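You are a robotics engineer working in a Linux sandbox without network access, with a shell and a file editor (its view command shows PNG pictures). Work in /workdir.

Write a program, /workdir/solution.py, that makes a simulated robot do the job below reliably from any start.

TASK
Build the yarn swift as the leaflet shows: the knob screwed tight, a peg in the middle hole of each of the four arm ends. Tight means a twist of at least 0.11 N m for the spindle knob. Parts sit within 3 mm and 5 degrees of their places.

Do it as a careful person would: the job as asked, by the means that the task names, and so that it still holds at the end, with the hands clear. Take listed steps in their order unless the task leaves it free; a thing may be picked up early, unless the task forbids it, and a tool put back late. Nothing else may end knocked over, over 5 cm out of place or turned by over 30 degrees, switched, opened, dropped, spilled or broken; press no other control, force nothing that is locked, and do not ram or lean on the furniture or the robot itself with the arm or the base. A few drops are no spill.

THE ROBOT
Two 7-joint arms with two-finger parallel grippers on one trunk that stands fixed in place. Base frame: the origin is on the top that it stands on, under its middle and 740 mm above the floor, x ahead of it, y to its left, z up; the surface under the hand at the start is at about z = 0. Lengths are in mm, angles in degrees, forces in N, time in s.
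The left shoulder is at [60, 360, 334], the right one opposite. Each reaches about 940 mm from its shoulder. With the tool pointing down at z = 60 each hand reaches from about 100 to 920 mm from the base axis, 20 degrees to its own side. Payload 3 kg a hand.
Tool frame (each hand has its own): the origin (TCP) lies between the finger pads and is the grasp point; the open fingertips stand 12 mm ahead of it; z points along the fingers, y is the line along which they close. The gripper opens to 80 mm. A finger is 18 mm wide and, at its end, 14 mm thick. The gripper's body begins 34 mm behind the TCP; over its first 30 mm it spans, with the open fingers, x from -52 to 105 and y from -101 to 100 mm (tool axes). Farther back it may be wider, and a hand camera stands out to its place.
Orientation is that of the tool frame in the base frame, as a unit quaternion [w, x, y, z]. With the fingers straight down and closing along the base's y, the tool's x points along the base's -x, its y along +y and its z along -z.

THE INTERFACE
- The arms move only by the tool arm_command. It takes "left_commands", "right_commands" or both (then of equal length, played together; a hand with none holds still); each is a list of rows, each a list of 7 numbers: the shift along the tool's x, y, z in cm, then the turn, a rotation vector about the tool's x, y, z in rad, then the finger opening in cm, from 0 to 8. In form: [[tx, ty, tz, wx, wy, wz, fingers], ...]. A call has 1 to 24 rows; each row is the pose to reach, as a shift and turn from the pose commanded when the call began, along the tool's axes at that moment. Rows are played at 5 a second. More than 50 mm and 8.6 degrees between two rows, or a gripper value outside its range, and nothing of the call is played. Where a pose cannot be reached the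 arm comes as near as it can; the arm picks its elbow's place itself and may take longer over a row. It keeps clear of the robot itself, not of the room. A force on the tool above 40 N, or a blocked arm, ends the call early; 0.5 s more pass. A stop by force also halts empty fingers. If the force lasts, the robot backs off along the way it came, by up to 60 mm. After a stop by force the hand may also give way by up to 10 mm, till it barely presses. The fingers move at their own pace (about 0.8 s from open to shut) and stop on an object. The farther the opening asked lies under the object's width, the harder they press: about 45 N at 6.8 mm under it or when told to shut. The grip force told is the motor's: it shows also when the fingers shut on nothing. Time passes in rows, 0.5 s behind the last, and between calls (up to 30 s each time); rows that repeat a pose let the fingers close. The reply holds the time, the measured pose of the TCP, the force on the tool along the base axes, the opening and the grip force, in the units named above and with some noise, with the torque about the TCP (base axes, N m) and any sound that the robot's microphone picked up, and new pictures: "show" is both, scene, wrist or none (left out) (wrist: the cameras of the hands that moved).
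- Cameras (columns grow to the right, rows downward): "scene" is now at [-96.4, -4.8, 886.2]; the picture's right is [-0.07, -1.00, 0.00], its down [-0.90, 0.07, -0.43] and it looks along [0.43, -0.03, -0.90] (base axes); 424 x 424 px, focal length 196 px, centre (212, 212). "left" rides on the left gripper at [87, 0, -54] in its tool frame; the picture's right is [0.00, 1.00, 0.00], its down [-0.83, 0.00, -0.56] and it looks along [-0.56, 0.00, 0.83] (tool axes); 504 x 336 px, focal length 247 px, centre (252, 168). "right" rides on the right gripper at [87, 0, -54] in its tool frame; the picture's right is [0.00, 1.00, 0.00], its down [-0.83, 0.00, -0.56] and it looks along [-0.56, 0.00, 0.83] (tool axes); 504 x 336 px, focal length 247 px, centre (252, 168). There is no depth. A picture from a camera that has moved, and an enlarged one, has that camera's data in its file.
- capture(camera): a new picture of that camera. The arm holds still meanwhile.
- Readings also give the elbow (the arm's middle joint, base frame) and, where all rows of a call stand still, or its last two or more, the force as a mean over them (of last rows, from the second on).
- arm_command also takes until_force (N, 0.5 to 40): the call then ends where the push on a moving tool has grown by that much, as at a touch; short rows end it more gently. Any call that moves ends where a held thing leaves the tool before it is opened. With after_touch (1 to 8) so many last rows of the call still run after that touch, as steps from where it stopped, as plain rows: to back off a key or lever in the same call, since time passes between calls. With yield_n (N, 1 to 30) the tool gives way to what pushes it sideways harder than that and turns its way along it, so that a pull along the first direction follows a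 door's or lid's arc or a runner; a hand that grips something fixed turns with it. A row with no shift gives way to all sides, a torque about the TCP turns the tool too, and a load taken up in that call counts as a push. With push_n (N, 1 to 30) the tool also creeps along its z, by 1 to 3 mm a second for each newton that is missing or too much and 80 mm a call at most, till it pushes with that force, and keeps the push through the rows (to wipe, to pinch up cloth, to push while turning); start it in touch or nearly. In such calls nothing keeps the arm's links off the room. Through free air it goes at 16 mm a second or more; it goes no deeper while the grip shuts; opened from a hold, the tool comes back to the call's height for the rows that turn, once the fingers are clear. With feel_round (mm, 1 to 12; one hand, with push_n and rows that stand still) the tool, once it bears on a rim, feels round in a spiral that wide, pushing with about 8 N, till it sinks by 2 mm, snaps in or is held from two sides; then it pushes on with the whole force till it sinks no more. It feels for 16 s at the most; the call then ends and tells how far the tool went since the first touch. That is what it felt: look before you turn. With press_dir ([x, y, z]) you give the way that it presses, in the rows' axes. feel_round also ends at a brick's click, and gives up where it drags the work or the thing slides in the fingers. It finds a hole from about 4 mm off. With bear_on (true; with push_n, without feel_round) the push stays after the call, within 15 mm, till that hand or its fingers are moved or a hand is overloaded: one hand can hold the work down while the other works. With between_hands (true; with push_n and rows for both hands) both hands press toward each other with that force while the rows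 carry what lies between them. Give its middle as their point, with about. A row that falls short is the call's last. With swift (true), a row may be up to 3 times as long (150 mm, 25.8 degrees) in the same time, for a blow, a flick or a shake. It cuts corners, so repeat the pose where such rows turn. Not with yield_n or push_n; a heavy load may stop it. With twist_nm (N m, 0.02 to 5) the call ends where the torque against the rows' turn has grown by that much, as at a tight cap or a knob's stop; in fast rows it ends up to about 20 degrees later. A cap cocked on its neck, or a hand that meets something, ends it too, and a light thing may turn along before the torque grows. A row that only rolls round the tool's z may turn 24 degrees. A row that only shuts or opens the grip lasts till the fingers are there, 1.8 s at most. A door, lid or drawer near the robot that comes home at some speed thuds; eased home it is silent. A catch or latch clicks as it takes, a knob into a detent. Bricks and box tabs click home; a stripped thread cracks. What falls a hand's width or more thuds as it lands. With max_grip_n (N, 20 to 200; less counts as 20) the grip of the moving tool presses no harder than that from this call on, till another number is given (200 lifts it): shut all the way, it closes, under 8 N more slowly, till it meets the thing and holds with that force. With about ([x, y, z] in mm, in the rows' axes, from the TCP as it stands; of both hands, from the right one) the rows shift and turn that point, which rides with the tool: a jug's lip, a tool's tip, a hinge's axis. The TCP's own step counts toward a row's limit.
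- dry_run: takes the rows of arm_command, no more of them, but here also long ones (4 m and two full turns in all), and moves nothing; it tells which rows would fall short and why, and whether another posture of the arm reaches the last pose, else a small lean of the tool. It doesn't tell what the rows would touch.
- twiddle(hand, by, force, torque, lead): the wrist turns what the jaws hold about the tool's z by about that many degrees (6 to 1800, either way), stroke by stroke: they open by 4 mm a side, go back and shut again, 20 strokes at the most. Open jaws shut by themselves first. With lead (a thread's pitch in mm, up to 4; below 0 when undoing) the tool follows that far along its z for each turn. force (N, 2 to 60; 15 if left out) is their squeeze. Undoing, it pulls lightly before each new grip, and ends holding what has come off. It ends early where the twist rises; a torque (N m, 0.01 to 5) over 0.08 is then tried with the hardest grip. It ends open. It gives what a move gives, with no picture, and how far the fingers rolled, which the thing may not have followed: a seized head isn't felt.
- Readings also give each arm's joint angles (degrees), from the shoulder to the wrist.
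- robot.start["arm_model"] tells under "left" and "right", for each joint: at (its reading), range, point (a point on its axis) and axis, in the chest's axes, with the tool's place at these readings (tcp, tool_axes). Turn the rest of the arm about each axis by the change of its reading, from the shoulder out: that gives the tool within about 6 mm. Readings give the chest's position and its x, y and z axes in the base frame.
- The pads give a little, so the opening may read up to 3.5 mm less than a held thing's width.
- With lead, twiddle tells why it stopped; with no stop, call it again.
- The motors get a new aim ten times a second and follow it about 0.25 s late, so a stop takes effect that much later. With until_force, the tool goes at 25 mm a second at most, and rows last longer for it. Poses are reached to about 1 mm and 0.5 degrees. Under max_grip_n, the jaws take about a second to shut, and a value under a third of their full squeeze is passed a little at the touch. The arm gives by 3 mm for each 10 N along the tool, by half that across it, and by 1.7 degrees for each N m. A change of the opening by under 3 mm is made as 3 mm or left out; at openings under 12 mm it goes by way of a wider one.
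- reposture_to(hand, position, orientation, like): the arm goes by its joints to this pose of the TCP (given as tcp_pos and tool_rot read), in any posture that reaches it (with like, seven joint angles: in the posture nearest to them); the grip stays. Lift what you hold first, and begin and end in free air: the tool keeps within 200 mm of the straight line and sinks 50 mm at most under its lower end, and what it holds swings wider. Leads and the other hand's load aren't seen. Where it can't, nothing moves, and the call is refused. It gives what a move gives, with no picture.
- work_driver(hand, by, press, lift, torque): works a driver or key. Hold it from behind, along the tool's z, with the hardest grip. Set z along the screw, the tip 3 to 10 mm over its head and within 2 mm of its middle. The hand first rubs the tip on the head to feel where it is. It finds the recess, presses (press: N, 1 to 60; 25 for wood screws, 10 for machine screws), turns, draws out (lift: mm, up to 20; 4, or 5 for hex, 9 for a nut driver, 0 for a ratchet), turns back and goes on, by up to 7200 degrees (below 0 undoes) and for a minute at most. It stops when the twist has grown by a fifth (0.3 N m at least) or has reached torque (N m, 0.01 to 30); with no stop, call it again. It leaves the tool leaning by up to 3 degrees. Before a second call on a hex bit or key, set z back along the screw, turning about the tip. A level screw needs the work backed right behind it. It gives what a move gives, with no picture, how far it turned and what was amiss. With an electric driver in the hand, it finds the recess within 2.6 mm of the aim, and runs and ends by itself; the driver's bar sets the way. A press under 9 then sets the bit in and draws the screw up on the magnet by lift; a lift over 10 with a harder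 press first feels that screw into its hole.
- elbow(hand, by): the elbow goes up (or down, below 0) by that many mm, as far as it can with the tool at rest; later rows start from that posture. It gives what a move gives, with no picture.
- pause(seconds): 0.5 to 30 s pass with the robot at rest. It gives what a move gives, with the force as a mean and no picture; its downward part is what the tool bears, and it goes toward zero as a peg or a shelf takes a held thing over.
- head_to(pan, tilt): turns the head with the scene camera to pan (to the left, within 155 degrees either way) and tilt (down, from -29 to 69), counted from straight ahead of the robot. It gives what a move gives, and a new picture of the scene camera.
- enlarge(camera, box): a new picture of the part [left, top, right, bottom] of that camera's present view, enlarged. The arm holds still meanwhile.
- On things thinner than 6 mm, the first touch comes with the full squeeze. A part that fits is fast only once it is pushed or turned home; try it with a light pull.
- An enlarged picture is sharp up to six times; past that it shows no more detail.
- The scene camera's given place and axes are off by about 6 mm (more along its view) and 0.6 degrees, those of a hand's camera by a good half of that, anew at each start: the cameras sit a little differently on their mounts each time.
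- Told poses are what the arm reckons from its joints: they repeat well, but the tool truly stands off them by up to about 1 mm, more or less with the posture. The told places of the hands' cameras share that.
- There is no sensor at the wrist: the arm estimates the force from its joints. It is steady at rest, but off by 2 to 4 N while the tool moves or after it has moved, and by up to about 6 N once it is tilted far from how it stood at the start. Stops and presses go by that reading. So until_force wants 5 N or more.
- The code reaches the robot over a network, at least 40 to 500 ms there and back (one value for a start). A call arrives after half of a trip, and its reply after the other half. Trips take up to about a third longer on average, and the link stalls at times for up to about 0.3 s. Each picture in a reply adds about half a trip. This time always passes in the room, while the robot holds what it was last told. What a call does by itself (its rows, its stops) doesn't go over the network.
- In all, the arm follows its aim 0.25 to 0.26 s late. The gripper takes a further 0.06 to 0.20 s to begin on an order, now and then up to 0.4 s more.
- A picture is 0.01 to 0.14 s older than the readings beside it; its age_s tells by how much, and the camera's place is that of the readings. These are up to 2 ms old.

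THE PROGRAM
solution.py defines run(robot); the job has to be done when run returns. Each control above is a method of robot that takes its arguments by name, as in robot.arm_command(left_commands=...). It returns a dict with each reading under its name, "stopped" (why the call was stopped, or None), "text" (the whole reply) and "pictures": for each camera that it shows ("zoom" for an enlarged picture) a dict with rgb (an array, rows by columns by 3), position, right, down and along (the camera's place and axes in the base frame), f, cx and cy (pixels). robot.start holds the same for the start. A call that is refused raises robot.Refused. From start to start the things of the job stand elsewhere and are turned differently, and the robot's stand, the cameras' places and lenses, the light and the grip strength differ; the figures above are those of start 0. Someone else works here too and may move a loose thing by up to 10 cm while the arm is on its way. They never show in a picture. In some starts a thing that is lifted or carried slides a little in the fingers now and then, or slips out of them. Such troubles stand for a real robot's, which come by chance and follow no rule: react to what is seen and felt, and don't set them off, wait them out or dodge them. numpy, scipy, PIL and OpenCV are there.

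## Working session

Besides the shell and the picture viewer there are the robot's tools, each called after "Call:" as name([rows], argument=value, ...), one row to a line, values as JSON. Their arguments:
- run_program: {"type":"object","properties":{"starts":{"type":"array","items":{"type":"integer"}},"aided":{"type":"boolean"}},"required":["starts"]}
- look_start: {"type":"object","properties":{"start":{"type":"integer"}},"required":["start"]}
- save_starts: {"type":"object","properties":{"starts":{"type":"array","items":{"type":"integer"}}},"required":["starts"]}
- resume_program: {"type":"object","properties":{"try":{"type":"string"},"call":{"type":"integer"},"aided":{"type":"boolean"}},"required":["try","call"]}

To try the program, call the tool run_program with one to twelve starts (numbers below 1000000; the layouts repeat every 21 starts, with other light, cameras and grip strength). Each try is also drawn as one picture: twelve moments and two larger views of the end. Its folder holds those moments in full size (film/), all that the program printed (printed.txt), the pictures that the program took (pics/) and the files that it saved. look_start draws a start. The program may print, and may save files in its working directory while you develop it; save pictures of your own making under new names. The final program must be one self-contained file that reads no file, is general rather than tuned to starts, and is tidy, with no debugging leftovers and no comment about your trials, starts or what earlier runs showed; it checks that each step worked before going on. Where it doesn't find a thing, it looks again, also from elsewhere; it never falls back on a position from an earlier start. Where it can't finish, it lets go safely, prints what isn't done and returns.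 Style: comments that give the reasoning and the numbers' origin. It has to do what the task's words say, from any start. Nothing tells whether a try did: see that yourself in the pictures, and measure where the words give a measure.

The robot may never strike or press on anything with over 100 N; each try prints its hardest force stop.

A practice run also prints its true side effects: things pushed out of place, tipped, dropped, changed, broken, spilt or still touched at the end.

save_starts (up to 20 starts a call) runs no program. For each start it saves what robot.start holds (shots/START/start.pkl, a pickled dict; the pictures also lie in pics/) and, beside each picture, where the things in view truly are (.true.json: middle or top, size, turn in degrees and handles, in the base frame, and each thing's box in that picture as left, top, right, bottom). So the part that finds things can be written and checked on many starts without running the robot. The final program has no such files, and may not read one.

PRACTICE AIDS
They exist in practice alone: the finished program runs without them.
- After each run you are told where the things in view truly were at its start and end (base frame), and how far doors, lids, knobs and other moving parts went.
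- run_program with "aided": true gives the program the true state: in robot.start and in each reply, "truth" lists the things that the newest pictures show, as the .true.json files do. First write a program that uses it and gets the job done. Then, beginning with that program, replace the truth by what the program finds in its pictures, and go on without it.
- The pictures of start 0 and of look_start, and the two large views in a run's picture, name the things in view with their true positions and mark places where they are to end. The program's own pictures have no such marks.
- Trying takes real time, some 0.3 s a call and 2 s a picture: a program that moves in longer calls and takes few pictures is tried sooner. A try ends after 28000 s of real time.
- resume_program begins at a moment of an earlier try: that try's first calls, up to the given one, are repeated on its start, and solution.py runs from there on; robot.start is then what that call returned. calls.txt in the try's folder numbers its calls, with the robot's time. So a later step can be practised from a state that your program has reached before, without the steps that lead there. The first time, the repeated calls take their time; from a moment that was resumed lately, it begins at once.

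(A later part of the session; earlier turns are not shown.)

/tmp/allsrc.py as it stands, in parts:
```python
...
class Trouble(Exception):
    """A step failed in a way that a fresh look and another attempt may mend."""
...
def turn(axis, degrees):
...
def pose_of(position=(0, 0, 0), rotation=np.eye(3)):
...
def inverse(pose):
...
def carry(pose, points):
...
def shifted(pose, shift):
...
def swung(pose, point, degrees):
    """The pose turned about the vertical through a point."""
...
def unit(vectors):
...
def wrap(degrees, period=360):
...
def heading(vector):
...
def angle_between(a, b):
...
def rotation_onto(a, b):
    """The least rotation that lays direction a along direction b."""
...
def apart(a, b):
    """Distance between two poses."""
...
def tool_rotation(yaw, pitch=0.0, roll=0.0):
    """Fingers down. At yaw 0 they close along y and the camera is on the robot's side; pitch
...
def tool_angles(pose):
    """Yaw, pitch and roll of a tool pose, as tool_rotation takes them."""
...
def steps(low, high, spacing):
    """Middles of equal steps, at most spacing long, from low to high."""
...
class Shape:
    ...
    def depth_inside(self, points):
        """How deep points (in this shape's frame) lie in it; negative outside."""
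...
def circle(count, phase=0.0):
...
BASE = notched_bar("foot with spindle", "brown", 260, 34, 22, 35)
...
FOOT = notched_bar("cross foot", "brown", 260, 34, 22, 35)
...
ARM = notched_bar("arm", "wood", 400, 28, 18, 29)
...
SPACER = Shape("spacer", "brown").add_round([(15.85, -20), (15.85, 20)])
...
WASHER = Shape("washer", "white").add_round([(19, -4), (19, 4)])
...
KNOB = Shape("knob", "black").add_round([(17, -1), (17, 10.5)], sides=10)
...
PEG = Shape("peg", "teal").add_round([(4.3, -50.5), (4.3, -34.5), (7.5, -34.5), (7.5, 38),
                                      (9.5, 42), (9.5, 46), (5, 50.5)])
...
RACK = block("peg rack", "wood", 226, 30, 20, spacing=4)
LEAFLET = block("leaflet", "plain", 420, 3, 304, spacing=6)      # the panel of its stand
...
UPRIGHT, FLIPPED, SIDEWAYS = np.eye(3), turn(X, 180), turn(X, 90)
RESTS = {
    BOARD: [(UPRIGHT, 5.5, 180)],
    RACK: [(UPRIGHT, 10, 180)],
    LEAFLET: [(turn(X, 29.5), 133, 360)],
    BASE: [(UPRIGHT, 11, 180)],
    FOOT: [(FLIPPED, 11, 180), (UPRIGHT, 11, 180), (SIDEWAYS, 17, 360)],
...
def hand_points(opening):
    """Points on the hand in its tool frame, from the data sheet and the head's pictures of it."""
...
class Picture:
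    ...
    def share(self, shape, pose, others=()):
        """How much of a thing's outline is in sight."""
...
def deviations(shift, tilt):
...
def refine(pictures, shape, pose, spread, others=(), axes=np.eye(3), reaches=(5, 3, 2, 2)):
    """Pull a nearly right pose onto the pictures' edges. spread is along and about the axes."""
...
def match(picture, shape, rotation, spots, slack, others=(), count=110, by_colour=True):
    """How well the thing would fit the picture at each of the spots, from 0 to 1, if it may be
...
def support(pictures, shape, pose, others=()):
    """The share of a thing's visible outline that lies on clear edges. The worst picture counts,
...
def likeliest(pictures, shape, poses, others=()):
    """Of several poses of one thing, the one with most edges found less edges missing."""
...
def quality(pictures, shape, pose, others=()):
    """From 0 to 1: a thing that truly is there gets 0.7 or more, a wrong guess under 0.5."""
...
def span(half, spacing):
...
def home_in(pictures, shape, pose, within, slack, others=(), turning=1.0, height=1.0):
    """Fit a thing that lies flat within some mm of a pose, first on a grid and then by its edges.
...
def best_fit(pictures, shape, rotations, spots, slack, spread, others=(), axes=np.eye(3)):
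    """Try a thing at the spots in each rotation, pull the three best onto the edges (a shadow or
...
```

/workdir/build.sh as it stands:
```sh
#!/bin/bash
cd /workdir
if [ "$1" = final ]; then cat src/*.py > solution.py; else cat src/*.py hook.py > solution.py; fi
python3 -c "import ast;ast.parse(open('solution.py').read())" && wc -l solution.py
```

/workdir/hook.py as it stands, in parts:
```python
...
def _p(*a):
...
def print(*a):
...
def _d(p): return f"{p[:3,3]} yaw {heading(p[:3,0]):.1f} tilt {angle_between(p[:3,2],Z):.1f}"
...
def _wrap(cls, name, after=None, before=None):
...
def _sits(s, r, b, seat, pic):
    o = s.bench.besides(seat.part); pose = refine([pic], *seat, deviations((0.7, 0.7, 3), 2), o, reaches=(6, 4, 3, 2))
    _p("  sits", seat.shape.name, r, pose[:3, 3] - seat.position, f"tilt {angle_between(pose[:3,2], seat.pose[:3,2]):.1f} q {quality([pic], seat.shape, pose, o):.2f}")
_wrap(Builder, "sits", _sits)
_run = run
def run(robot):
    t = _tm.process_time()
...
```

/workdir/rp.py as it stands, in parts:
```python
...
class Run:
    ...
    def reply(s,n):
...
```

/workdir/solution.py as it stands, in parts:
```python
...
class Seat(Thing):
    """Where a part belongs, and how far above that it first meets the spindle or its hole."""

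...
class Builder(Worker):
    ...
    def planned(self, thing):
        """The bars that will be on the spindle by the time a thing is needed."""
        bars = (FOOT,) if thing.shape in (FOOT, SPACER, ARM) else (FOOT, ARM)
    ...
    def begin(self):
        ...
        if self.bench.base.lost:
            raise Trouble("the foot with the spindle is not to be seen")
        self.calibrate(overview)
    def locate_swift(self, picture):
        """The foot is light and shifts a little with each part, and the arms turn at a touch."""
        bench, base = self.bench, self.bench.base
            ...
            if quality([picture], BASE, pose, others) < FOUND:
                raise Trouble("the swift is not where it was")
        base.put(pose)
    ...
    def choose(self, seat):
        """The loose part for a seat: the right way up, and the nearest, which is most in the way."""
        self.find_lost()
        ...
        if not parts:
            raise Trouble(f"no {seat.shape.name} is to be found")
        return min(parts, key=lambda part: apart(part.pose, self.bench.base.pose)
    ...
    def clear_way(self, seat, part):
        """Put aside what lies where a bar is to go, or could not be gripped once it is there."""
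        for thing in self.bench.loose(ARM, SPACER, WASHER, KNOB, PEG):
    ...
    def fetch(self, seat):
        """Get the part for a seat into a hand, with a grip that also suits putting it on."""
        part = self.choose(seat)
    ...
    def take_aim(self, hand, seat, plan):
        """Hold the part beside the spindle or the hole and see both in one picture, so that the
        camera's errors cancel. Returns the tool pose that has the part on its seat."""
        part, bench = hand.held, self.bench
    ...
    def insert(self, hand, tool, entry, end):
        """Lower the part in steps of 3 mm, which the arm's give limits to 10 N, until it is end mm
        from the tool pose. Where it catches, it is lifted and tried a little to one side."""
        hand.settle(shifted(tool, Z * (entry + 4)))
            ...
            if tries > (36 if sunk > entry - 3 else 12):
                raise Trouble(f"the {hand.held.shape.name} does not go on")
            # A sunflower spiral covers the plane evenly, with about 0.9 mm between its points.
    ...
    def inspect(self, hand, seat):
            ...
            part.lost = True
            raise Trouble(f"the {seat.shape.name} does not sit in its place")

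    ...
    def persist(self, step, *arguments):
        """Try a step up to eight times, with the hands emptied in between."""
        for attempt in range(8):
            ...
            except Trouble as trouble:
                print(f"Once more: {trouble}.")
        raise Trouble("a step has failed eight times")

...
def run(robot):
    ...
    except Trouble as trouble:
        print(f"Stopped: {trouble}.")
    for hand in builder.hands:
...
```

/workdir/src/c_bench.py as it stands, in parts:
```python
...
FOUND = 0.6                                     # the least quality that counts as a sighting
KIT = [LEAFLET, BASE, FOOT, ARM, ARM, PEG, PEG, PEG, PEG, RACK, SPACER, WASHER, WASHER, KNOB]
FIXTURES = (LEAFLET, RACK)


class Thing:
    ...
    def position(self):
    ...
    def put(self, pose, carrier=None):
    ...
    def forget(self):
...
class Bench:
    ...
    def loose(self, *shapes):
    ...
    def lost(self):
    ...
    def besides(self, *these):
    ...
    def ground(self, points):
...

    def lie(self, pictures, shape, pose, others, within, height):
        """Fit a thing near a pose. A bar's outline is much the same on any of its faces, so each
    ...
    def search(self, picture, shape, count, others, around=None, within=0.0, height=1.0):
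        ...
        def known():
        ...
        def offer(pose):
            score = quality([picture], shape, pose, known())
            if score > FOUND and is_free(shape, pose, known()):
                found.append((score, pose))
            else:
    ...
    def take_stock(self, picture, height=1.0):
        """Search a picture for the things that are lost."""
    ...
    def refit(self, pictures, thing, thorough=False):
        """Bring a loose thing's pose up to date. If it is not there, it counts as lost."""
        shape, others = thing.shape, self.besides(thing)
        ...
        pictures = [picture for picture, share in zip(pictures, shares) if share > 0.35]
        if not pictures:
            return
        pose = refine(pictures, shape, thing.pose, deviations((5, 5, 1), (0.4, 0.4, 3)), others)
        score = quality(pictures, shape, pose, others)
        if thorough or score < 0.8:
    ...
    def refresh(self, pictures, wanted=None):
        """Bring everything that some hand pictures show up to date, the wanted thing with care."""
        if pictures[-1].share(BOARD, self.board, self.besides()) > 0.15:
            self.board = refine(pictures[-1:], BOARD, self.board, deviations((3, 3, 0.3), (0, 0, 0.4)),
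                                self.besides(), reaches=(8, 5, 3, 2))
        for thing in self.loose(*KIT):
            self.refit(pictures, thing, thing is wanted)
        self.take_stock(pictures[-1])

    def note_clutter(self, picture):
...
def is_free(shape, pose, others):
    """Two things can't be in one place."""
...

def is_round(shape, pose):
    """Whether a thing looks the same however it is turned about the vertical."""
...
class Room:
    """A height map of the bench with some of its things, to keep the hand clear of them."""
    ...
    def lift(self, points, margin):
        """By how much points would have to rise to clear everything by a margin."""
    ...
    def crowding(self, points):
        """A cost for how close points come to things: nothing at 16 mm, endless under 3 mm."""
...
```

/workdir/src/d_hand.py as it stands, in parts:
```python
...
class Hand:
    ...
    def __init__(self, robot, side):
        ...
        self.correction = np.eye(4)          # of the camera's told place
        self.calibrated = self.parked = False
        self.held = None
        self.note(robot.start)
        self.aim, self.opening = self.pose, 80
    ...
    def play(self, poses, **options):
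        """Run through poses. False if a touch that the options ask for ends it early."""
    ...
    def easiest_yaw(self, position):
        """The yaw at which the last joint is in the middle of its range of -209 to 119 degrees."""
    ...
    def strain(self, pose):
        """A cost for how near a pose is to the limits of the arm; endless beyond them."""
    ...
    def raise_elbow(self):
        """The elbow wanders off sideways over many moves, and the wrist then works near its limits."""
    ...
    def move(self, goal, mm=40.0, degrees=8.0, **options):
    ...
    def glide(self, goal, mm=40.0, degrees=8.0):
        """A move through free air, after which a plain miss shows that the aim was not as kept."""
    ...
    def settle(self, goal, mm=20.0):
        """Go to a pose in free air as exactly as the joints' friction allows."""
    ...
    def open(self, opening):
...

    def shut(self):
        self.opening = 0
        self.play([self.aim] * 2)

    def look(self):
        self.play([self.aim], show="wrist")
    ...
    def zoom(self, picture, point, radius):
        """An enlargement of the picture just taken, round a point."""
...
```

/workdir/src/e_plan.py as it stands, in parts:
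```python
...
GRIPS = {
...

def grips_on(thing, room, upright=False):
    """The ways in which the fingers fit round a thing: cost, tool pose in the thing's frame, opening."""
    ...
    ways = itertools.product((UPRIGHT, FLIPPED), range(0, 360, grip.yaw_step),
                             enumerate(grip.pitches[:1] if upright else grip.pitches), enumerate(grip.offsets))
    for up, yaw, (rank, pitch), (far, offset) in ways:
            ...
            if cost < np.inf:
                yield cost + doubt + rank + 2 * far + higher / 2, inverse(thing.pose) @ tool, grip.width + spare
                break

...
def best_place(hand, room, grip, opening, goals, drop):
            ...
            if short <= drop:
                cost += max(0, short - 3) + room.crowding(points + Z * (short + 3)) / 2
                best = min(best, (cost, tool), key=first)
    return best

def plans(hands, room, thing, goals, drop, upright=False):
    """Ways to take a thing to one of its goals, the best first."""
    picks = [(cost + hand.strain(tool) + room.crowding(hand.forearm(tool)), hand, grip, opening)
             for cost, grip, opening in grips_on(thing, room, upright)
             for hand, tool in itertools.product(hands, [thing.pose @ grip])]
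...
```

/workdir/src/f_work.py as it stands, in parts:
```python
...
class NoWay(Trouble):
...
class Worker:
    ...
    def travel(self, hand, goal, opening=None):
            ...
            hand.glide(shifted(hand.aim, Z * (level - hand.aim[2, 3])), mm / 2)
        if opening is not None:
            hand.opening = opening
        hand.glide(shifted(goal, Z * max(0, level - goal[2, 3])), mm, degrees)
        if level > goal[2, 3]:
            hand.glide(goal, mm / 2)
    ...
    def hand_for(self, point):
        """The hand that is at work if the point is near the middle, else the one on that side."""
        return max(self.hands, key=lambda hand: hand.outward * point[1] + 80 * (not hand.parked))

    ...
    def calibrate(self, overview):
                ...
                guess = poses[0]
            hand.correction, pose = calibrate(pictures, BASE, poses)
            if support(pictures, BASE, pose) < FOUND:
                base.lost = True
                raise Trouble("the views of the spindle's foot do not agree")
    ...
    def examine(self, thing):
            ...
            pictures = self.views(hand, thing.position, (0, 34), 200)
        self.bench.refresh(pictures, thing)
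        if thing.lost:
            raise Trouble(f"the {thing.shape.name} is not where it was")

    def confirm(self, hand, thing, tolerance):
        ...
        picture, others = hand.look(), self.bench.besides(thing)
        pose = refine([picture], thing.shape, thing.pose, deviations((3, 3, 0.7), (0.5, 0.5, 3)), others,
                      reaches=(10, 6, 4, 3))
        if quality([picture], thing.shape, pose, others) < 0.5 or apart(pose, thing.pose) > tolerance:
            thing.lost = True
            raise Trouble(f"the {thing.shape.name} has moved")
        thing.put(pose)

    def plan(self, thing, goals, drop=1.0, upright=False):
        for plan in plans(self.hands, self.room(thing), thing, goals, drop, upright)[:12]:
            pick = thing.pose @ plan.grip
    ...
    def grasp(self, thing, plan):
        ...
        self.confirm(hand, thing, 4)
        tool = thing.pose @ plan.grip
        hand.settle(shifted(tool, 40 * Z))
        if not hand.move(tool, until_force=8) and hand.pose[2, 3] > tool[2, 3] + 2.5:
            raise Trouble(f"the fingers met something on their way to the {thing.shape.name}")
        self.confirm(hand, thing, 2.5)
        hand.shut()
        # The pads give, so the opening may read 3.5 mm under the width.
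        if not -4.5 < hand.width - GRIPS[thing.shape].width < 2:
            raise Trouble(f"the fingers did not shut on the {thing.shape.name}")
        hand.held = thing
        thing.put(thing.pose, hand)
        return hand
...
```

View /tmp/a.png

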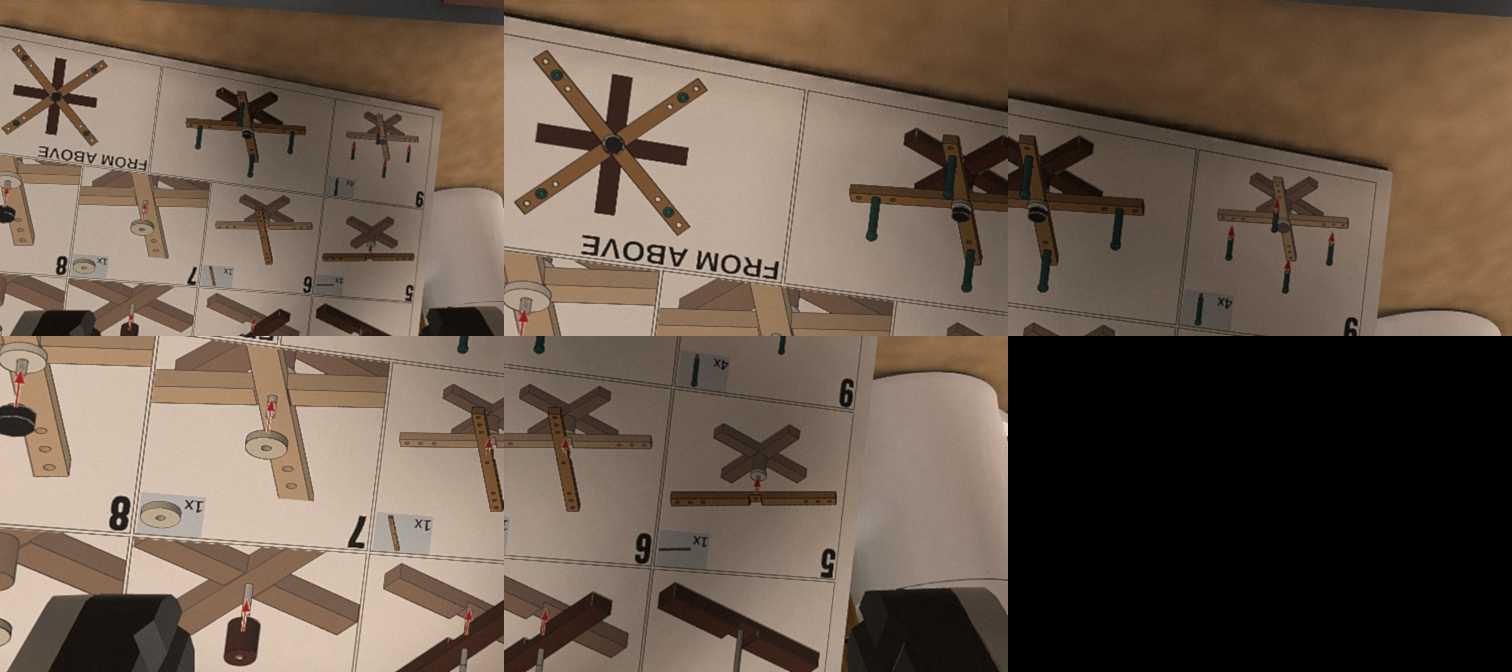

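```bash
cd /workdir && cp -r src /tmp/src_019 && python3 - <<'E'
import re
def sub(f,a,b,n=1):
    s=open(f).read(); assert s.count(a)>=1,(f,a); assert n!=1 or s.count(a)==1,(f,a,s.count(a)); open(f,'w').write(s.replace(a,b))
# ---- bench
f='src/c_bench.py'
sub(f,'''    def lie(self, pictures''','''    def levelled(self, pictures, shape, pose, others):
        """A thing that seems within 3 mm and 3 degrees of lying flat on the ground does lie so."""
        floor = self.ground(pose[None, :3, 3])[0]
        for rotation, height, _ in RESTS[shape]:
            up = pose[:3, :3] @ rotation[2]
            if angle_between(up, Z) < 3 and abs(pose[2, 3] - floor - height) < 3:
                flat = pose_of([*pose[:2, 3], floor + height], rotation_onto(up, Z) @ pose[:3, :3])
                return refine(pictures, shape, flat, SLIDING, others, reaches=(4, 3, 2))
        return pose

    def lie(self, pictures''')
sub(f,'''FIXTURES = (LEAFLET, RACK)
''','''FIXTURES = (LEAFLET, RACK)
SLIDING = deviations((3, 3, 0), (0, 0, 3))      # how far a thing may be off if its height is known
''')
sub(f,'''            score = quality([picture], shape, pose, known())
            if score > FOUND and is_free(shape, pose, known()):
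''','''            score = quality([picture], shape, pose, known())
            if score > FOUND and is_plain(picture, shape, pose, known()):
''')
sub(f,'''        """Bring a loose thing's pose up to date. If it is not there, it counts as lost."""''',
'''        """Bring a loose thing's pose up to date and tell whether it was seen. If it plainly is
        not there, it counts as lost."""''')
sub(f,'''        if not pictures:
            return
        pose = refine(''','''        if not pictures:
            thing.lost = thorough
            return False
        pose = refine(''')
sub(f,'''            thing.put(pose)
        elif shape not in FIXTURES and (thorough or max(shares) > 0.7):
            thing.lost = True
''','''            thing.put(self.levelled(pictures, shape, pose, others))
        elif shape not in FIXTURES and (thorough or max(shares) > 0.7):
            thing.lost = True
        return score > FOUND
''')
sub(f,'''        """Bring everything that some hand pictures show up to date, the wanted thing with care."""''',
'''        """Bring everything that some hand pictures show up to date, the wanted thing with care.
        Tells whether that was where it was expected."""''')
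sub(f,'''        for thing in self.loose(*KIT):
            self.refit(pictures, thing, thing is wanted)
        self.take_stock(pictures[-1])
''','''        seen = [thing for thing in self.loose(*KIT)
                if thing is not self.base and self.refit(pictures, thing, thing is wanted)]
        self.take_stock(pictures[-1])
        return wanted in seen
''')
sub(f,'''def is_round(shape, pose):''','''def is_plain(picture, shape, pose, others):
    """A few edges that peep out behind another thing may well be that thing's own."""
    return is_free(shape, pose, others) and picture.share(shape, pose, others) > 0.4


def is_round(shape, pose):''')
# ---- hand
f='src/d_hand.py'
sub(f,'''        self.calibrated = self.parked = False
        self.held = None
''','''        self.parked, self.held = False, None
''')
sub(f,'''    def look(self):''','''    def twist(self):
        """The torque about the vertical. One reading is off by 0.08 N m, so twelve are taken."""
        replies = [self.robot.pause(seconds=0.5) for _ in range(12)]
        return np.mean([reply[self.side + "_torque"][2] for reply in replies])

    def look(self):''')
# ---- plan
f='src/e_plan.py'
sub(f,'''                yield cost + doubt + rank + 2 * far + higher / 2, inverse(thing.pose) @ tool, grip.width + spare
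''','''                cost += doubt + 1.5 * rank + 3 * (pitch < 0) + 4 * far + higher / 2
                yield cost, inverse(thing.pose) @ tool, grip.width + spare
''')
sub(f,'''                cost += max(0, short - 3) + room.crowding(points + Z * (short + 3)) / 2
''','''                cost += max(0, short - 3) / 3 + room.crowding(points + Z * (short + 3)) / 4
''')
# ---- work
f='src/f_work.py'
sub(f,'''        if opening is not None:
            hand.opening = opening
        hand.glide(shifted(goal''','''        if opening is not None:
            hand.opening = opening
        hand.raise_elbow()
        hand.glide(shifted(goal''')
sub(f,"hand.outward * point[1] + 80 * (not hand.parked))","hand.outward * point[1] + 300 * (not hand.parked))")
sub(f,'''            hand.correction, pose = calibrate(pictures, BASE, poses)
            if support(pictures, BASE, pose) < FOUND:
''','''            alone = np.array([support([picture], BASE, own) for picture, own in zip(pictures, poses)])
            hand.correction, pose = calibrate(pictures, BASE, poses)
            together = np.array([support([picture], BASE, pose) for picture in pictures])
            if np.median(together) < FOUND or np.any(together < 0.75 * alone):
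''')
sub(f,'''        self.bench.refresh(pictures, thing)
        if thing.lost:
''','''        if not self.bench.refresh(pictures, thing):
''')
sub(f,'''        pose = refine([picture], thing.shape, thing.pose, deviations((3, 3, 0.7), (0.5, 0.5, 3)), others,
                      reaches=(10, 6, 4, 3))
''','''        pose = refine([picture], *thing, SLIDING, others, reaches=(10, 6, 4, 3))
''')
sub(f,'''        tool = thing.pose @ plan.grip
        hand.settle(shifted(tool, 40 * Z))
        if not hand.move(tool, until_force=8) and hand.pose[2, 3] > tool[2, 3] + 2.5:
            raise Trouble(f"the fingers met something on their way to the {thing.shape.name}")
        self.confirm(hand, thing, 2.5)
        hand.shut()
        # The pads give, so the opening may read 3.5 mm under the width.
        if not -4.5 < hand.width - GRIPS[thing.shape].width < 2:
            raise Trouble(f"the fingers did not shut on the {thing.shape.name}")
        hand.held = thing
''','''        hand.reach_down(thing.pose @ plan.grip)
        self.confirm(hand, thing, 2.5)
        hand.shut_on(thing.shape)
        hand.held = thing
''')
f='src/d_hand.py'
sub(f,'''    def shut(self):
        self.opening = 0
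        self.play([self.aim] * 2)
''','''    def reach_down(self, tool):
        """Bring the open fingers down the last 40 mm, gently enough to stop at a touch."""
        self.settle(shifted(tool, 40 * Z))
        if not self.move(tool, until_force=8) and self.pose[2, 3] > tool[2, 3] + 2.5:
            raise Trouble("the fingers met something on their way down")

    def shut_on(self, shape):
        self.opening = 0
        self.play([self.aim] * 2)
        # The pads give, so the opening may read 3.5 mm under the width.
        if not -4.5 < self.width - GRIPS[shape].width < 2:
            raise Trouble(f"the fingers did not shut on the {shape.name}")
''')
E
cat > src/g_job.py <<'E'


# ---------------------------------------------------------------------------------------------
# The swift
# ---------------------------------------------------------------------------------------------

SPINDLE_TIP = 100 * Z      # in the frame of the foot that carries it
THREAD_LENGTH = 7.9        # from where the knob first rests on the thread to its seat
THREAD_PITCH = 1.25        # M8
TIGHT = 0.16               # N m: the 0.11 that is asked for, and the doubt of a mean reading


class Seat(Thing):
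    """Where a part belongs, and how far above that it first meets the spindle or its hole."""

    def __init__(self, shape, carrier, position, rotation, entry):
        super().__init__(shape)
        self.local, self.carrier, self.lost = pose_of(position, rotation), carrier, False
        self.entry, self.part = entry, None
        # How far the part may slide down by itself when it is let go. A bar stays in its notch.
        self.drop = {SPACER: 20, WASHER: 20, FOOT: 8, ARM: 6}.get(shape, 1)


class Builder(Worker):
    def __init__(self, robot):
        super().__init__(robot)
        base = self.bench.base

        def on_spindle(shape, height, rotation=UPRIGHT):
            return Seat(shape, base, height * Z, rotation, SPINDLE_TIP[2] - height - shape.skin[:, 2].min())

        # Heights of the parts' middles: feet 22 mm thick, spacer 40, washers 8, arms 18, knob 21.
        self.wheel = on_spindle(ARM, 68, turn(Z, 45))      # the arms turn freely, as one
        upper_arm = Seat(ARM, self.wheel, (0, 0, 0), turn(Z, 90) @ FLIPPED, self.wheel.entry)
        self.knob = on_spindle(KNOB, 96.5 + THREAD_LENGTH)
        self.stack = [on_spindle(FOOT, 0, turn(Z, 90) @ FLIPPED), on_spindle(SPACER, 31),
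                      on_spindle(WASHER, 55), self.wheel, upper_arm, on_spindle(WASHER, 81), self.knob]
        self.holes = [Seat(PEG, self.wheel, 155 * out + 43.5 * Z, UPRIGHT, 16) for out in circle(4)]
        self.home = None
        self.screwed, self.tight = 0.0, False      # degrees that the knob has been turned

    def mounted(self, shape):
        return [seat.part for seat in self.stack if seat.shape is shape and seat.part]

    def planned(self, thing):
        """The bars that will be on the spindle by the time a thing is needed."""
        bars = (FOOT,) if thing.shape in (FOOT, SPACER, ARM) else (FOOT, ARM)
        return [seat for seat in self.stack if seat.shape in bars]

    def begin(self):
        overview = self.survey()
        if self.bench.base.lost:
            raise Trouble("the foot with the spindle is not to be seen")
        self.calibrate(overview)
        self.home = self.bench.base.pose

    def locate_swift(self, picture):
        """The foot is light and shifts a little with each part, and the arms turn at a touch."""
        bench, base = self.bench, self.bench.base
        others = bench.besides(base)
        if picture.share(*base, others) > 0.3:
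            pose = refine([picture], *base, SLIDING, others, reaches=(8, 5, 3, 2))
            if quality([picture], BASE, pose, others) < 0.7:
                wide = home_in([picture], *base, 110, 5, others, height=0)
                if quality([picture], BASE, wide, others) > FOUND:
                    pose = likeliest([picture], BASE, [pose, wide], others)
            if quality([picture], BASE, pose, others) < 0.5:
                raise Trouble("the swift is not where it was")
            base.put(pose)
        arms = self.mounted(ARM)
        if arms:
            def likeness(angle):
                return sum(match(picture, ARM, turn(Z, angle) @ arm.pose[:3, :3], arm.position[None], 2.0,
                                 by_colour=False)[0] for arm in arms) - abs(angle) / 900

            spin = max(span(90, 1.0), key=likeness)
            self.wheel.put(swung(self.wheel.pose, base.position, spin), base)
            arm = max(arms, key=lambda arm: picture.share(*arm, bench.besides(arm)))
            fit = refine([picture], *arm, deviations(0.5, (1, 1, 3)), bench.besides(arm))
            spin = wrap(heading(fit[:3, 0]) - heading(arm.pose[:3, 0]))
            self.wheel.put(swung(self.wheel.pose, base.position, spin), base)

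    def view_swift(self, point):
        """Look at a point of the swift, aslant so that heights show."""
        hand = self.use(self.hand_for(point))
        picture, = self.views(hand, point, (0,), 230)
        self.locate_swift(picture)
        return hand, picture

    def choose(self, seat):
        """The loose part for a seat: the right way up, and the nearest, which is most in the way."""
        self.find_lost()
        parts = self.bench.loose(seat.shape)
        if not parts:
            raise Trouble(f"no {seat.shape.name} is to be found")
        return min(parts, key=lambda part: apart(part.pose, self.bench.base.pose)
                   - 1000 * (seat.shape is ARM) * part.pose[2, 2] * seat.pose[2, 2])

    def clear_way(self, seat, part):
        """Put aside what lies where a bar is to go, or could not be gripped once it is there."""
        for thing in self.bench.loose(ARM, SPACER, WASHER, KNOB, PEG):
            if thing is part or apart(thing.pose, seat.pose) > 400:
                continue
            points = carry(inverse(seat.pose) @ thing.pose, thing.shape.skin[:, :3])
            later = Room(self.bench, self.bench.besides(thing, part) + [seat])
            barred = any(grips_on(thing, self.room(thing, part))) and not any(grips_on(thing, later))
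            if seat.shape.depth_inside(points).max() > -8 or barred:
                self.put_aside(thing, self.planned(thing))

    def fetch(self, seat):
        """Get the part for a seat into a hand, with a grip that also suits putting it on."""
        part = self.choose(seat)
        if seat.shape in (FOOT, ARM):
            self.clear_way(seat, part)
        self.examine(part)
        try:
            plan = self.plan(part, alike(*seat), seat.drop)
        except NoWay:
            # Moved to a free place, it can be taken afresh. If it is hemmed in, its neighbour goes.
            if not any(grips_on(part, self.room(part))):
                part = min((thing for thing in self.bench.loose(*GRIPS) if thing is not part),
                           key=lambda thing: -part.shape.depth_inside(
                               carry(inverse(part.pose) @ thing.pose, thing.shape.skin[:, :3])).max(),
                           default=part)
            self.put_aside(part, self.planned(part))
            raise
        return self.grasp(part, plan), plan

    def take_aim(self, hand, seat, plan):
        """Hold the part beside the spindle or the hole and see both in one picture, so that the
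        camera's errors cancel. Returns the tool pose that has the part on its seat."""
        part, bench = hand.held, self.bench
        if seat.shape in (FOOT, ARM):
            aside = 42 * plan.place[:3, 1]
        else:
            aside = -(14 if seat.shape is PEG else 38) * unit(plan.place[:3, 0] * [1, 1, 0])
        self.travel(hand, shifted(plan.place, aside + Z * (seat.entry + 14)))
        picture = hand.look()
        self.fit_in_hand(hand, picture)
        if seat.shape is PEG:
            host = max(self.mounted(ARM), key=lambda arm: abs(arm.pose[:3, 0] @ (seat.position - arm.position)))
            mouth = seat.position - 34.5 * Z
            pose = home_in([picture], *host, 8, 1.2, bench.besides(host), turning=0.7)
        else:
            self.locate_swift(picture)
            host, mouth = bench.base, carry(bench.base.pose, SPINDLE_TIP)
            pose = host.pose
        close = hand.zoom(picture, mouth, 22)
        pose = refine([close], host.shape, pose, deviations((1.5, 1.5, 0.1), 0), bench.besides(host),
                      reaches=(14, 8, 5, 4))
        goal = shifted(seat.pose, (carry(pose @ inverse(host.pose), mouth) - mouth) * [1, 1, 0])
        tools = [pose @ inverse(part.local) for pose in alike(seat.shape, goal)]
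        return min(tools, key=lambda tool: np.linalg.norm(tool[:3, :3] - plan.place[:3, :3]))

    def insert(self, hand, tool, entry, end):
        """Lower the part in steps of 3 mm, which the arm's give limits to 10 N, until it is end mm
        from the tool pose. Where it catches, it is lifted and tried a little to one side."""
        hand.settle(shifted(tool, Z * (entry + 4)))
        middle = offset = np.zeros(3)
        caught_at, tries = np.inf, 0
        while True:
            height = hand.pose[2, 3] - tool[2, 3]
            if height < end + 0.8:
                return
            hand.move(shifted(tool, offset + Z * max(height - 3, end - 0.5)), mm=1.6)
            sunk = hand.pose[2, 3] - tool[2, 3]
            if sunk < height - 1.2:
                continue
            if sunk < end + 2.5:
                return
            if sunk < caught_at - 2.5:
                middle, caught_at, tries = offset, sunk, 0
            tries += 1
            if tries > (36 if sunk > entry - 3 else 12):
                raise Trouble(f"the {hand.held.shape.name} does not go on")
            # A sunflower spiral covers the plane evenly, with about 0.9 mm between its points.
            offset = middle + 0.5 * np.sqrt(tries) * turn(Z, 137.5 * tries) @ X
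            hand.move(shifted(hand.aim, Z * (sunk + 2 - hand.aim[2, 3] + tool[2, 3])))
            hand.move(shifted(tool, offset + Z * (sunk + 2)))

    def put_on(self, seat):
        hand, plan = self.fetch(seat)
        part = hand.held
        tool = self.take_aim(hand, seat, plan)
        short = self.room(part).lift(carry(tool, hand_points(plan.opening)), 3)
        self.insert(hand, tool, seat.entry, np.clip(short, 0, seat.drop))
        # Threading nudges the light foot about; the part on its spindle takes it back.
        drift = (part.position - self.home[:3, 3]) * [1, 1, 0]
        if seat.shape not in (KNOB, PEG) and 1.5 < np.linalg.norm(drift) < 15:
            hand.move(shifted(hand.aim, -drift), mm=1)
            self.bench.base.put(pose_of(self.home[:3, 3], self.bench.base.pose[:3, :3]))
        rotation = (tool @ part.local)[:3, :3]
        self.release(hand, plan.opening)
        seat.part = part
        part.put(pose_of(seat.position, rotation), seat)

    def sits(self, seat, picture):
        """Whether a picture shows a part on its seat. One that is caught stays 8 mm higher or more."""
        part, others = seat.part, self.bench.besides(seat.part)
        pose = refine([picture], *part, deviations((0.7, 0.7, 3), 2), others, reaches=(6, 4, 3, 2))
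        return (quality([picture], part.shape, pose, others) > 0.5 and apart(pose, part.pose) < 4.5
                and angle_between(pose[:3, 2], part.pose[:3, 2]) < 4.5)

    def seek(self, pictures, seat, part):
        """The pose of a part that is on its seat or anywhere straight above it, or None."""
        shape, others = seat.shape, self.bench.besides(part)
        yaws = {FOOT: span(90, 2), ARM: span(90, 1.5), KNOB: (-12, 0, 12)}.get(shape, [0])
        rotations = [turn(Z, yaw) @ seat.pose[:3, :3] for yaw in yaws]
        fits = [best_fit(pictures, shape, rotations, seat.position + np.outer(middle + span(12, 3), Z), 2,
                         deviations((1.5, 1.5, 4), 4), others)
                for middle in np.arange(6, seat.entry + 16, 25)]
        fits = [pose for pose in fits if quality(pictures, shape, pose, others) > 0.55
                and any(is_plain(picture, shape, pose, others) for picture in pictures)]
        return likeliest(pictures, shape, fits, others) if fits else None

    def filled(self, seat):
        """Whether a seat has its part. A part that slipped on its way may have slid home too, and
        one that is caught higher up counts as loose where it is."""
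        part = seat.part or next((thing for thing in self.bench.lost() if thing.shape is seat.shape), None)
        if part is None:
            return False
        hand, picture = self.view_swift(seat.position)
        if seat.part and self.sits(seat, picture):
            return True
        yaws = tool_angles(hand.aim)[0] + np.array([-120, -90, -60, 60, 90, 120])
        pictures = [picture] + self.views(hand, seat.position + Z * seat.entry / 2, (0,), 260, yaws)
        pose = self.seek(pictures, seat, part)
        seat.part = None
        if pose is None:
            part.forget()
        elif apart(pose, seat.pose) > 4.5:
            part.put(pose)
        else:
            seat.part = part
            part.put(seat.pose, seat)
            self.locate_swift(picture)
        return seat.part is not None

    def mount(self, seat):
        if not self.filled(seat):
            self.put_on(seat)
            if not self.filled(seat):
                raise Trouble(f"the {seat.shape.name} does not sit in its place")

    def swing(self, bar, angle):
        """Turn a bar of the swift about the spindle."""
        axis = self.bench.base.position
        ways = [(cost + hand.strain(tool) + hand.strain(swung(tool, axis, angle)), hand, tool, opening)
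                for cost, grip, opening in grips_on(bar, self.room(bar))
                for hand, tool in itertools.product(self.hands, [bar.pose @ grip])]
        cost, hand, tool, opening = min(ways, key=first, default=[np.inf] * 4)
        if cost == np.inf:
            raise NoWay(f"there is no way to turn the {bar.shape.name}")
        self.travel(self.use(hand), shifted(tool, 45 * Z), opening)
        hand.reach_down(tool)
        hand.shut_on(bar.shape)
        hand.play([swung(tool, axis, part) for part in [*steps(0, angle, 3), angle, angle]])
        hand.open(opening)
        self.wheel.put(swung(self.wheel.pose, axis, angle), self.bench.base)

    def square_up(self):
        """Turn the arms back to the leaflet's 45 degrees from the feet if they have left it."""
        def error():
            return wrap(45 - heading(self.wheel.local[:3, 0]), 180)

        if abs(error()) > 2.5:
            self.view_swift(self.wheel.position)
            self.swing(self.mounted(ARM)[-1], error())
            self.view_swift(self.wheel.position)
            if abs(error()) > 2.5:
                raise Trouble("the arms do not stand as the leaflet shows")

    def stroke(self, hand, angle, rows, **options):
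        """Grip the knob and turn it clockwise. The swift would spin along at 0.1 N m, so the hand
        bears down on it: 8 mm of the arm's give are about 17 N, which hold it up to 0.35 N m."""
        hand.shut_on(KNOB)
        start = hand.aim
        hand.move(shifted(start, -8 * Z), mm=3)
        free = hand.play([hand.aim @ pose_of(rotation=turn(Z, part))
                          for part in np.linspace(0, angle, rows + 1)[1:]], **options)
        self.screwed += wrap(tool_angles(start)[0] - tool_angles(hand.pose)[0])
        return free

    def ease_off(self, hand):
        hand.move(shifted(hand.aim, Z * (hand.pose[2, 3] - hand.aim[2, 3])))
        hand.open(46)

    def tighten(self):
        """Screw the knob down stroke by stroke, slowly near its seat, till the twist shows it tight."""
        self.mount(self.knob)
        hand, base = self.use(self.hand_for(self.knob.position)), self.bench.base
        full = 360 * THREAD_LENGTH / THREAD_PITCH
        yaw = heading(self.knob.part.pose[:3, 0])

        def ready():
            # The fingertips are level with the underside of the knob's head when that is home,
            # and the pads come onto flats of the ten-sided head.
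            start = yaw + 36 * round((hand.easiest_yaw(base.position) + 72 - yaw) / 36)
            return pose_of(base.position + 107 * Z, tool_rotation(start))

        self.travel(hand, shifted(ready(), 45 * Z), 46)
        hand.reach_down(ready())
        for _ in range(45):
            hand.glide(ready())
            angle, rows = (144, 12) if self.screwed < full - 650 else (72, 20)
            if not self.stroke(hand, angle, rows, twist_nm=0.2):
                print("stop", self.screwed, hand.pose[:3, 3], hand.force, hand.torque, hand.reply["stopped"], hand.twist())
                self.ease_off(hand)
                hand.glide(hand.aim)
                self.stroke(hand, 6, 4)
                held = hand.twist()
                print("proof", self.screwed, hand.pose[:3, 3], hand.force, held)
                self.ease_off(hand)
                idle = hand.twist()
                print("idle", idle)
                self.tight = held - idle > TIGHT
            else:
                print("stroke", self.screwed, hand.pose[:3, 3], hand.force, hand.torque, hand.width)
                self.ease_off(hand)
            yaw = tool_angles(hand.pose)[0]
            self.knob.local[2, 3] = 96.5 + THREAD_LENGTH * max(0, 1 - self.screwed / full)
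            self.knob.part.put(pose_of(self.knob.position, turn(Z, yaw)), self.knob)
            if self.tight or self.screwed > full + 1000:
                break
        if not (self.filled(self.knob) and self.tight):
            self.tight = False
            raise Trouble("the knob does not come tight")

    def next_hole(self):
        """The hole nearest to the pegs comes last: a peg there would be in the hand's way."""
        pegs = self.bench.loose(PEG, RACK)
        return max((hole for hole in self.holes if hole.part is None),
                   key=lambda hole: sum(apart(hole.pose, peg.pose) for peg in pegs))

    def recover(self):
        for hand in self.hands:
            if hand.held is not None:
                self.put_down(hand, self.planned(hand.held))
            elif hand.opening == 0:
                hand.open(min(80, round(hand.width) + 12))

    def persist(self, step, *arguments):
        """Try a step up to eight times, with the hands emptied in between."""
        for attempt in range(8):
            try:
                if attempt:
                    self.recover()
                return step(*arguments)
            except (Trouble, self.robot.Refused) as trouble:
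                print(f"Once more: {trouble}.")
        raise Trouble("a step has failed eight times")

    def build(self):
        self.persist(self.begin)
        for seat in self.stack:
            self.persist(self.mount, seat)
            self.persist(self.square_up)
        self.persist(self.tighten)
        for _ in self.holes:
            self.persist(self.square_up)
            self.persist(self.mount, self.next_hole())
        self.persist(self.square_up)
        for hole in self.holes:      # a last look at each peg
            self.persist(self.mount, hole)


def run(robot):
    builder = Builder(robot)
    try:
        builder.build()
    except Trouble as trouble:
        print(f"Stopped: {trouble}.")
    for hand in builder.hands:
        builder.park(hand)
E
python3 - <<'E'
def sub(f,a,b):
    s=open(f).read(); assert s.count(a)>=1,(f,a); open(f,'w').write(s.replace(a,b))
f='/workdir/src/e_plan.py'
sub(f,"def grips_on(thing, room, upright=False):","def grips_on(thing, room):")
sub(f,"enumerate(grip.pitches[:1] if upright else grip.pitches)","enumerate(grip.pitches)")
sub(f,"def plans(hands, room, thing, goals, drop, upright=False):","def plans(hands, room, thing, goals, drop):")
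sub(f,"grips_on(thing, room, upright)","grips_on(thing, room)")
f='/workdir/src/f_work.py'
sub(f,"def plan(self, thing, goals, drop=1.0, upright=False):","def plan(self, thing, goals, drop):")
sub(f,"goals, drop, upright)[:12]","goals, drop)[:12]")
f='/workdir/hook.py'
sub(f,'''o = s.bench.besides(seat.part); pose = refine([pic], *seat,''','''o = s.bench.besides(seat.part); pose = refine([pic], *seat.part,''')
sub(f,'''angle_between(pose[:3,2], seat.pose[:3,2])''','''angle_between(pose[:3,2], seat.part.pose[:3,2])''')
sub(f,'''_run = run
''','''_wrap(Builder, "seek", lambda s, r, b, pics, seat, part: _p("  seek", seat.shape.name, None if r is None else (r[:3, 3] - seat.position, _d(r))))
_wrap(Builder, "swing", lambda s, r, b, bar, a: _p(f"  swung {bar.shape.name} {a:.1f}"))
_run = run
''')
E
./build.sh; cat t17.py | head -40
```

```text
1942 solution.py
from t12 import *
class Rb: start=R.reply(0)
for side in ('right','left'):
  h=Hand(Rb,side); last=None
  for n,l in enumerate(R.log[:400]):
    if l[0]!='arm_command' or side+'_commands' not in l[1] or not l[2]['pictures']: continue
    if side=='right' and (23<n<138 or n%2): continue
    h.note(l[2]); pose=h.pose; w,f=h.wrist(pose); hinge=np.cross(f,pose[:3,2])
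    sd=unit(np.cross(Z,w-h.shoulder))
    print(side,n,np.round(l[2][side+'_joint angles']),'roll',round(angle_between(hinge,np.cross(Z,w-h.shoulder))),'bend',round(angle_between(f,pose[:3,2])),'tw',round(wrap(heading(hinge@pose[:3,:3])-90)),'elb',round(sd@(l[2][side+'_elbow']-h.shoulder)),round(h.strain(pose),1))
```

Call:
run_program(starts=[0])

```text
start 0: the program ran to its end; ended at 1043 s after 800 calls; force stops 0; side effects: none; picture: runs/020_start0/film.png
truly, at the start (base frame, mm): cross foot middle [410.0, -315.0, 22.0], turned 90.0 degrees; swift spacer middle [515.0, -230.0, 31.0], turned 90.0 degrees; swift arm middle [620.0, -256.0, 20.0], turned 90.0 degrees; nylon washer middle [515.0, -310.0, 15.0], turned 90.0 degrees; swift arm middle [620.0, 216.0, 20.0], turned 90.0 degrees; nylon washer middle [407.0, -56.0, 15.0], turned -30.0 degrees; yarn peg middle [415.0, 170.0, 66.0], turned 90.0 degrees; yarn peg middle [415.0, 228.0, 66.0], turned 90.0 degrees; yarn peg middle [415.0, 286.0, 66.0], turned 90.0 degrees; yarn peg middle [415.0, 344.0, 66.0], turned 90.0 degrees; spindle knob middle [515.0, 280.0, 22.0], turned 90.0 degrees; swift foot with spindle middle [515.0, -20.0, 67.0], turned 90.0 degrees; grey project board middle [515.0, -20.0, 16.0], turned 90.0 degrees; yarn swift leaflet middle [208.0, -31.0, 133.0], turned 80.0 degrees
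truly, at the end (base frame, mm): cross foot middle [516.0, -19.0, 22.0], turned 176.0 degrees; swift arm middle [516.0, -19.0, 90.0], turned 133.0 degrees; swift arm middle [515.0, -19.0, 90.0], turned 44.0 degrees; nylon washer middle [516.0, -19.0, 103.0], turned -32.0 degrees; yarn peg middle [415.0, 170.0, 66.0], turned 90.0 degrees; yarn peg middle [415.0, 228.0, 66.0], turned 90.0 degrees; yarn peg middle [415.0, 286.0, 66.0], turned 90.0 degrees; yarn peg middle [415.0, 344.0, 66.0], turned 90.0 degrees; spindle knob middle [516.0, -19.0, 119.0], turned 49.0 degrees; orange t-shirt middle [338.0, 569.0, 31.0], its own corners (two of the hem, then the upper outer ends) [[327.0, 601.0, 9.0], [320.0, 575.0, 1.0], [252.0, 511.0, 1.0], [438.0, 597.0, 2.0]], the middle of its top edge [355.0, 526.0, 2.0], 22% lying open
[353] Once more: the arm does not go on.
[698] Once more: there is no way to put the peg aside.
[712] Once more: there is no way to put the peg aside.
[726] Once more: there is no way to put the peg aside.
[740] Once more: there is no way to put the peg aside.
[755] Once more: there is no way to put the peg aside.
[769] Once more: there is no way to put the peg aside.
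[784] Once more: there is no way to put the peg aside.
[798] Once more: there is no way to put the peg aside.
[798] Stopped: a step has failed eight times.
calls 800 cpu 68
```

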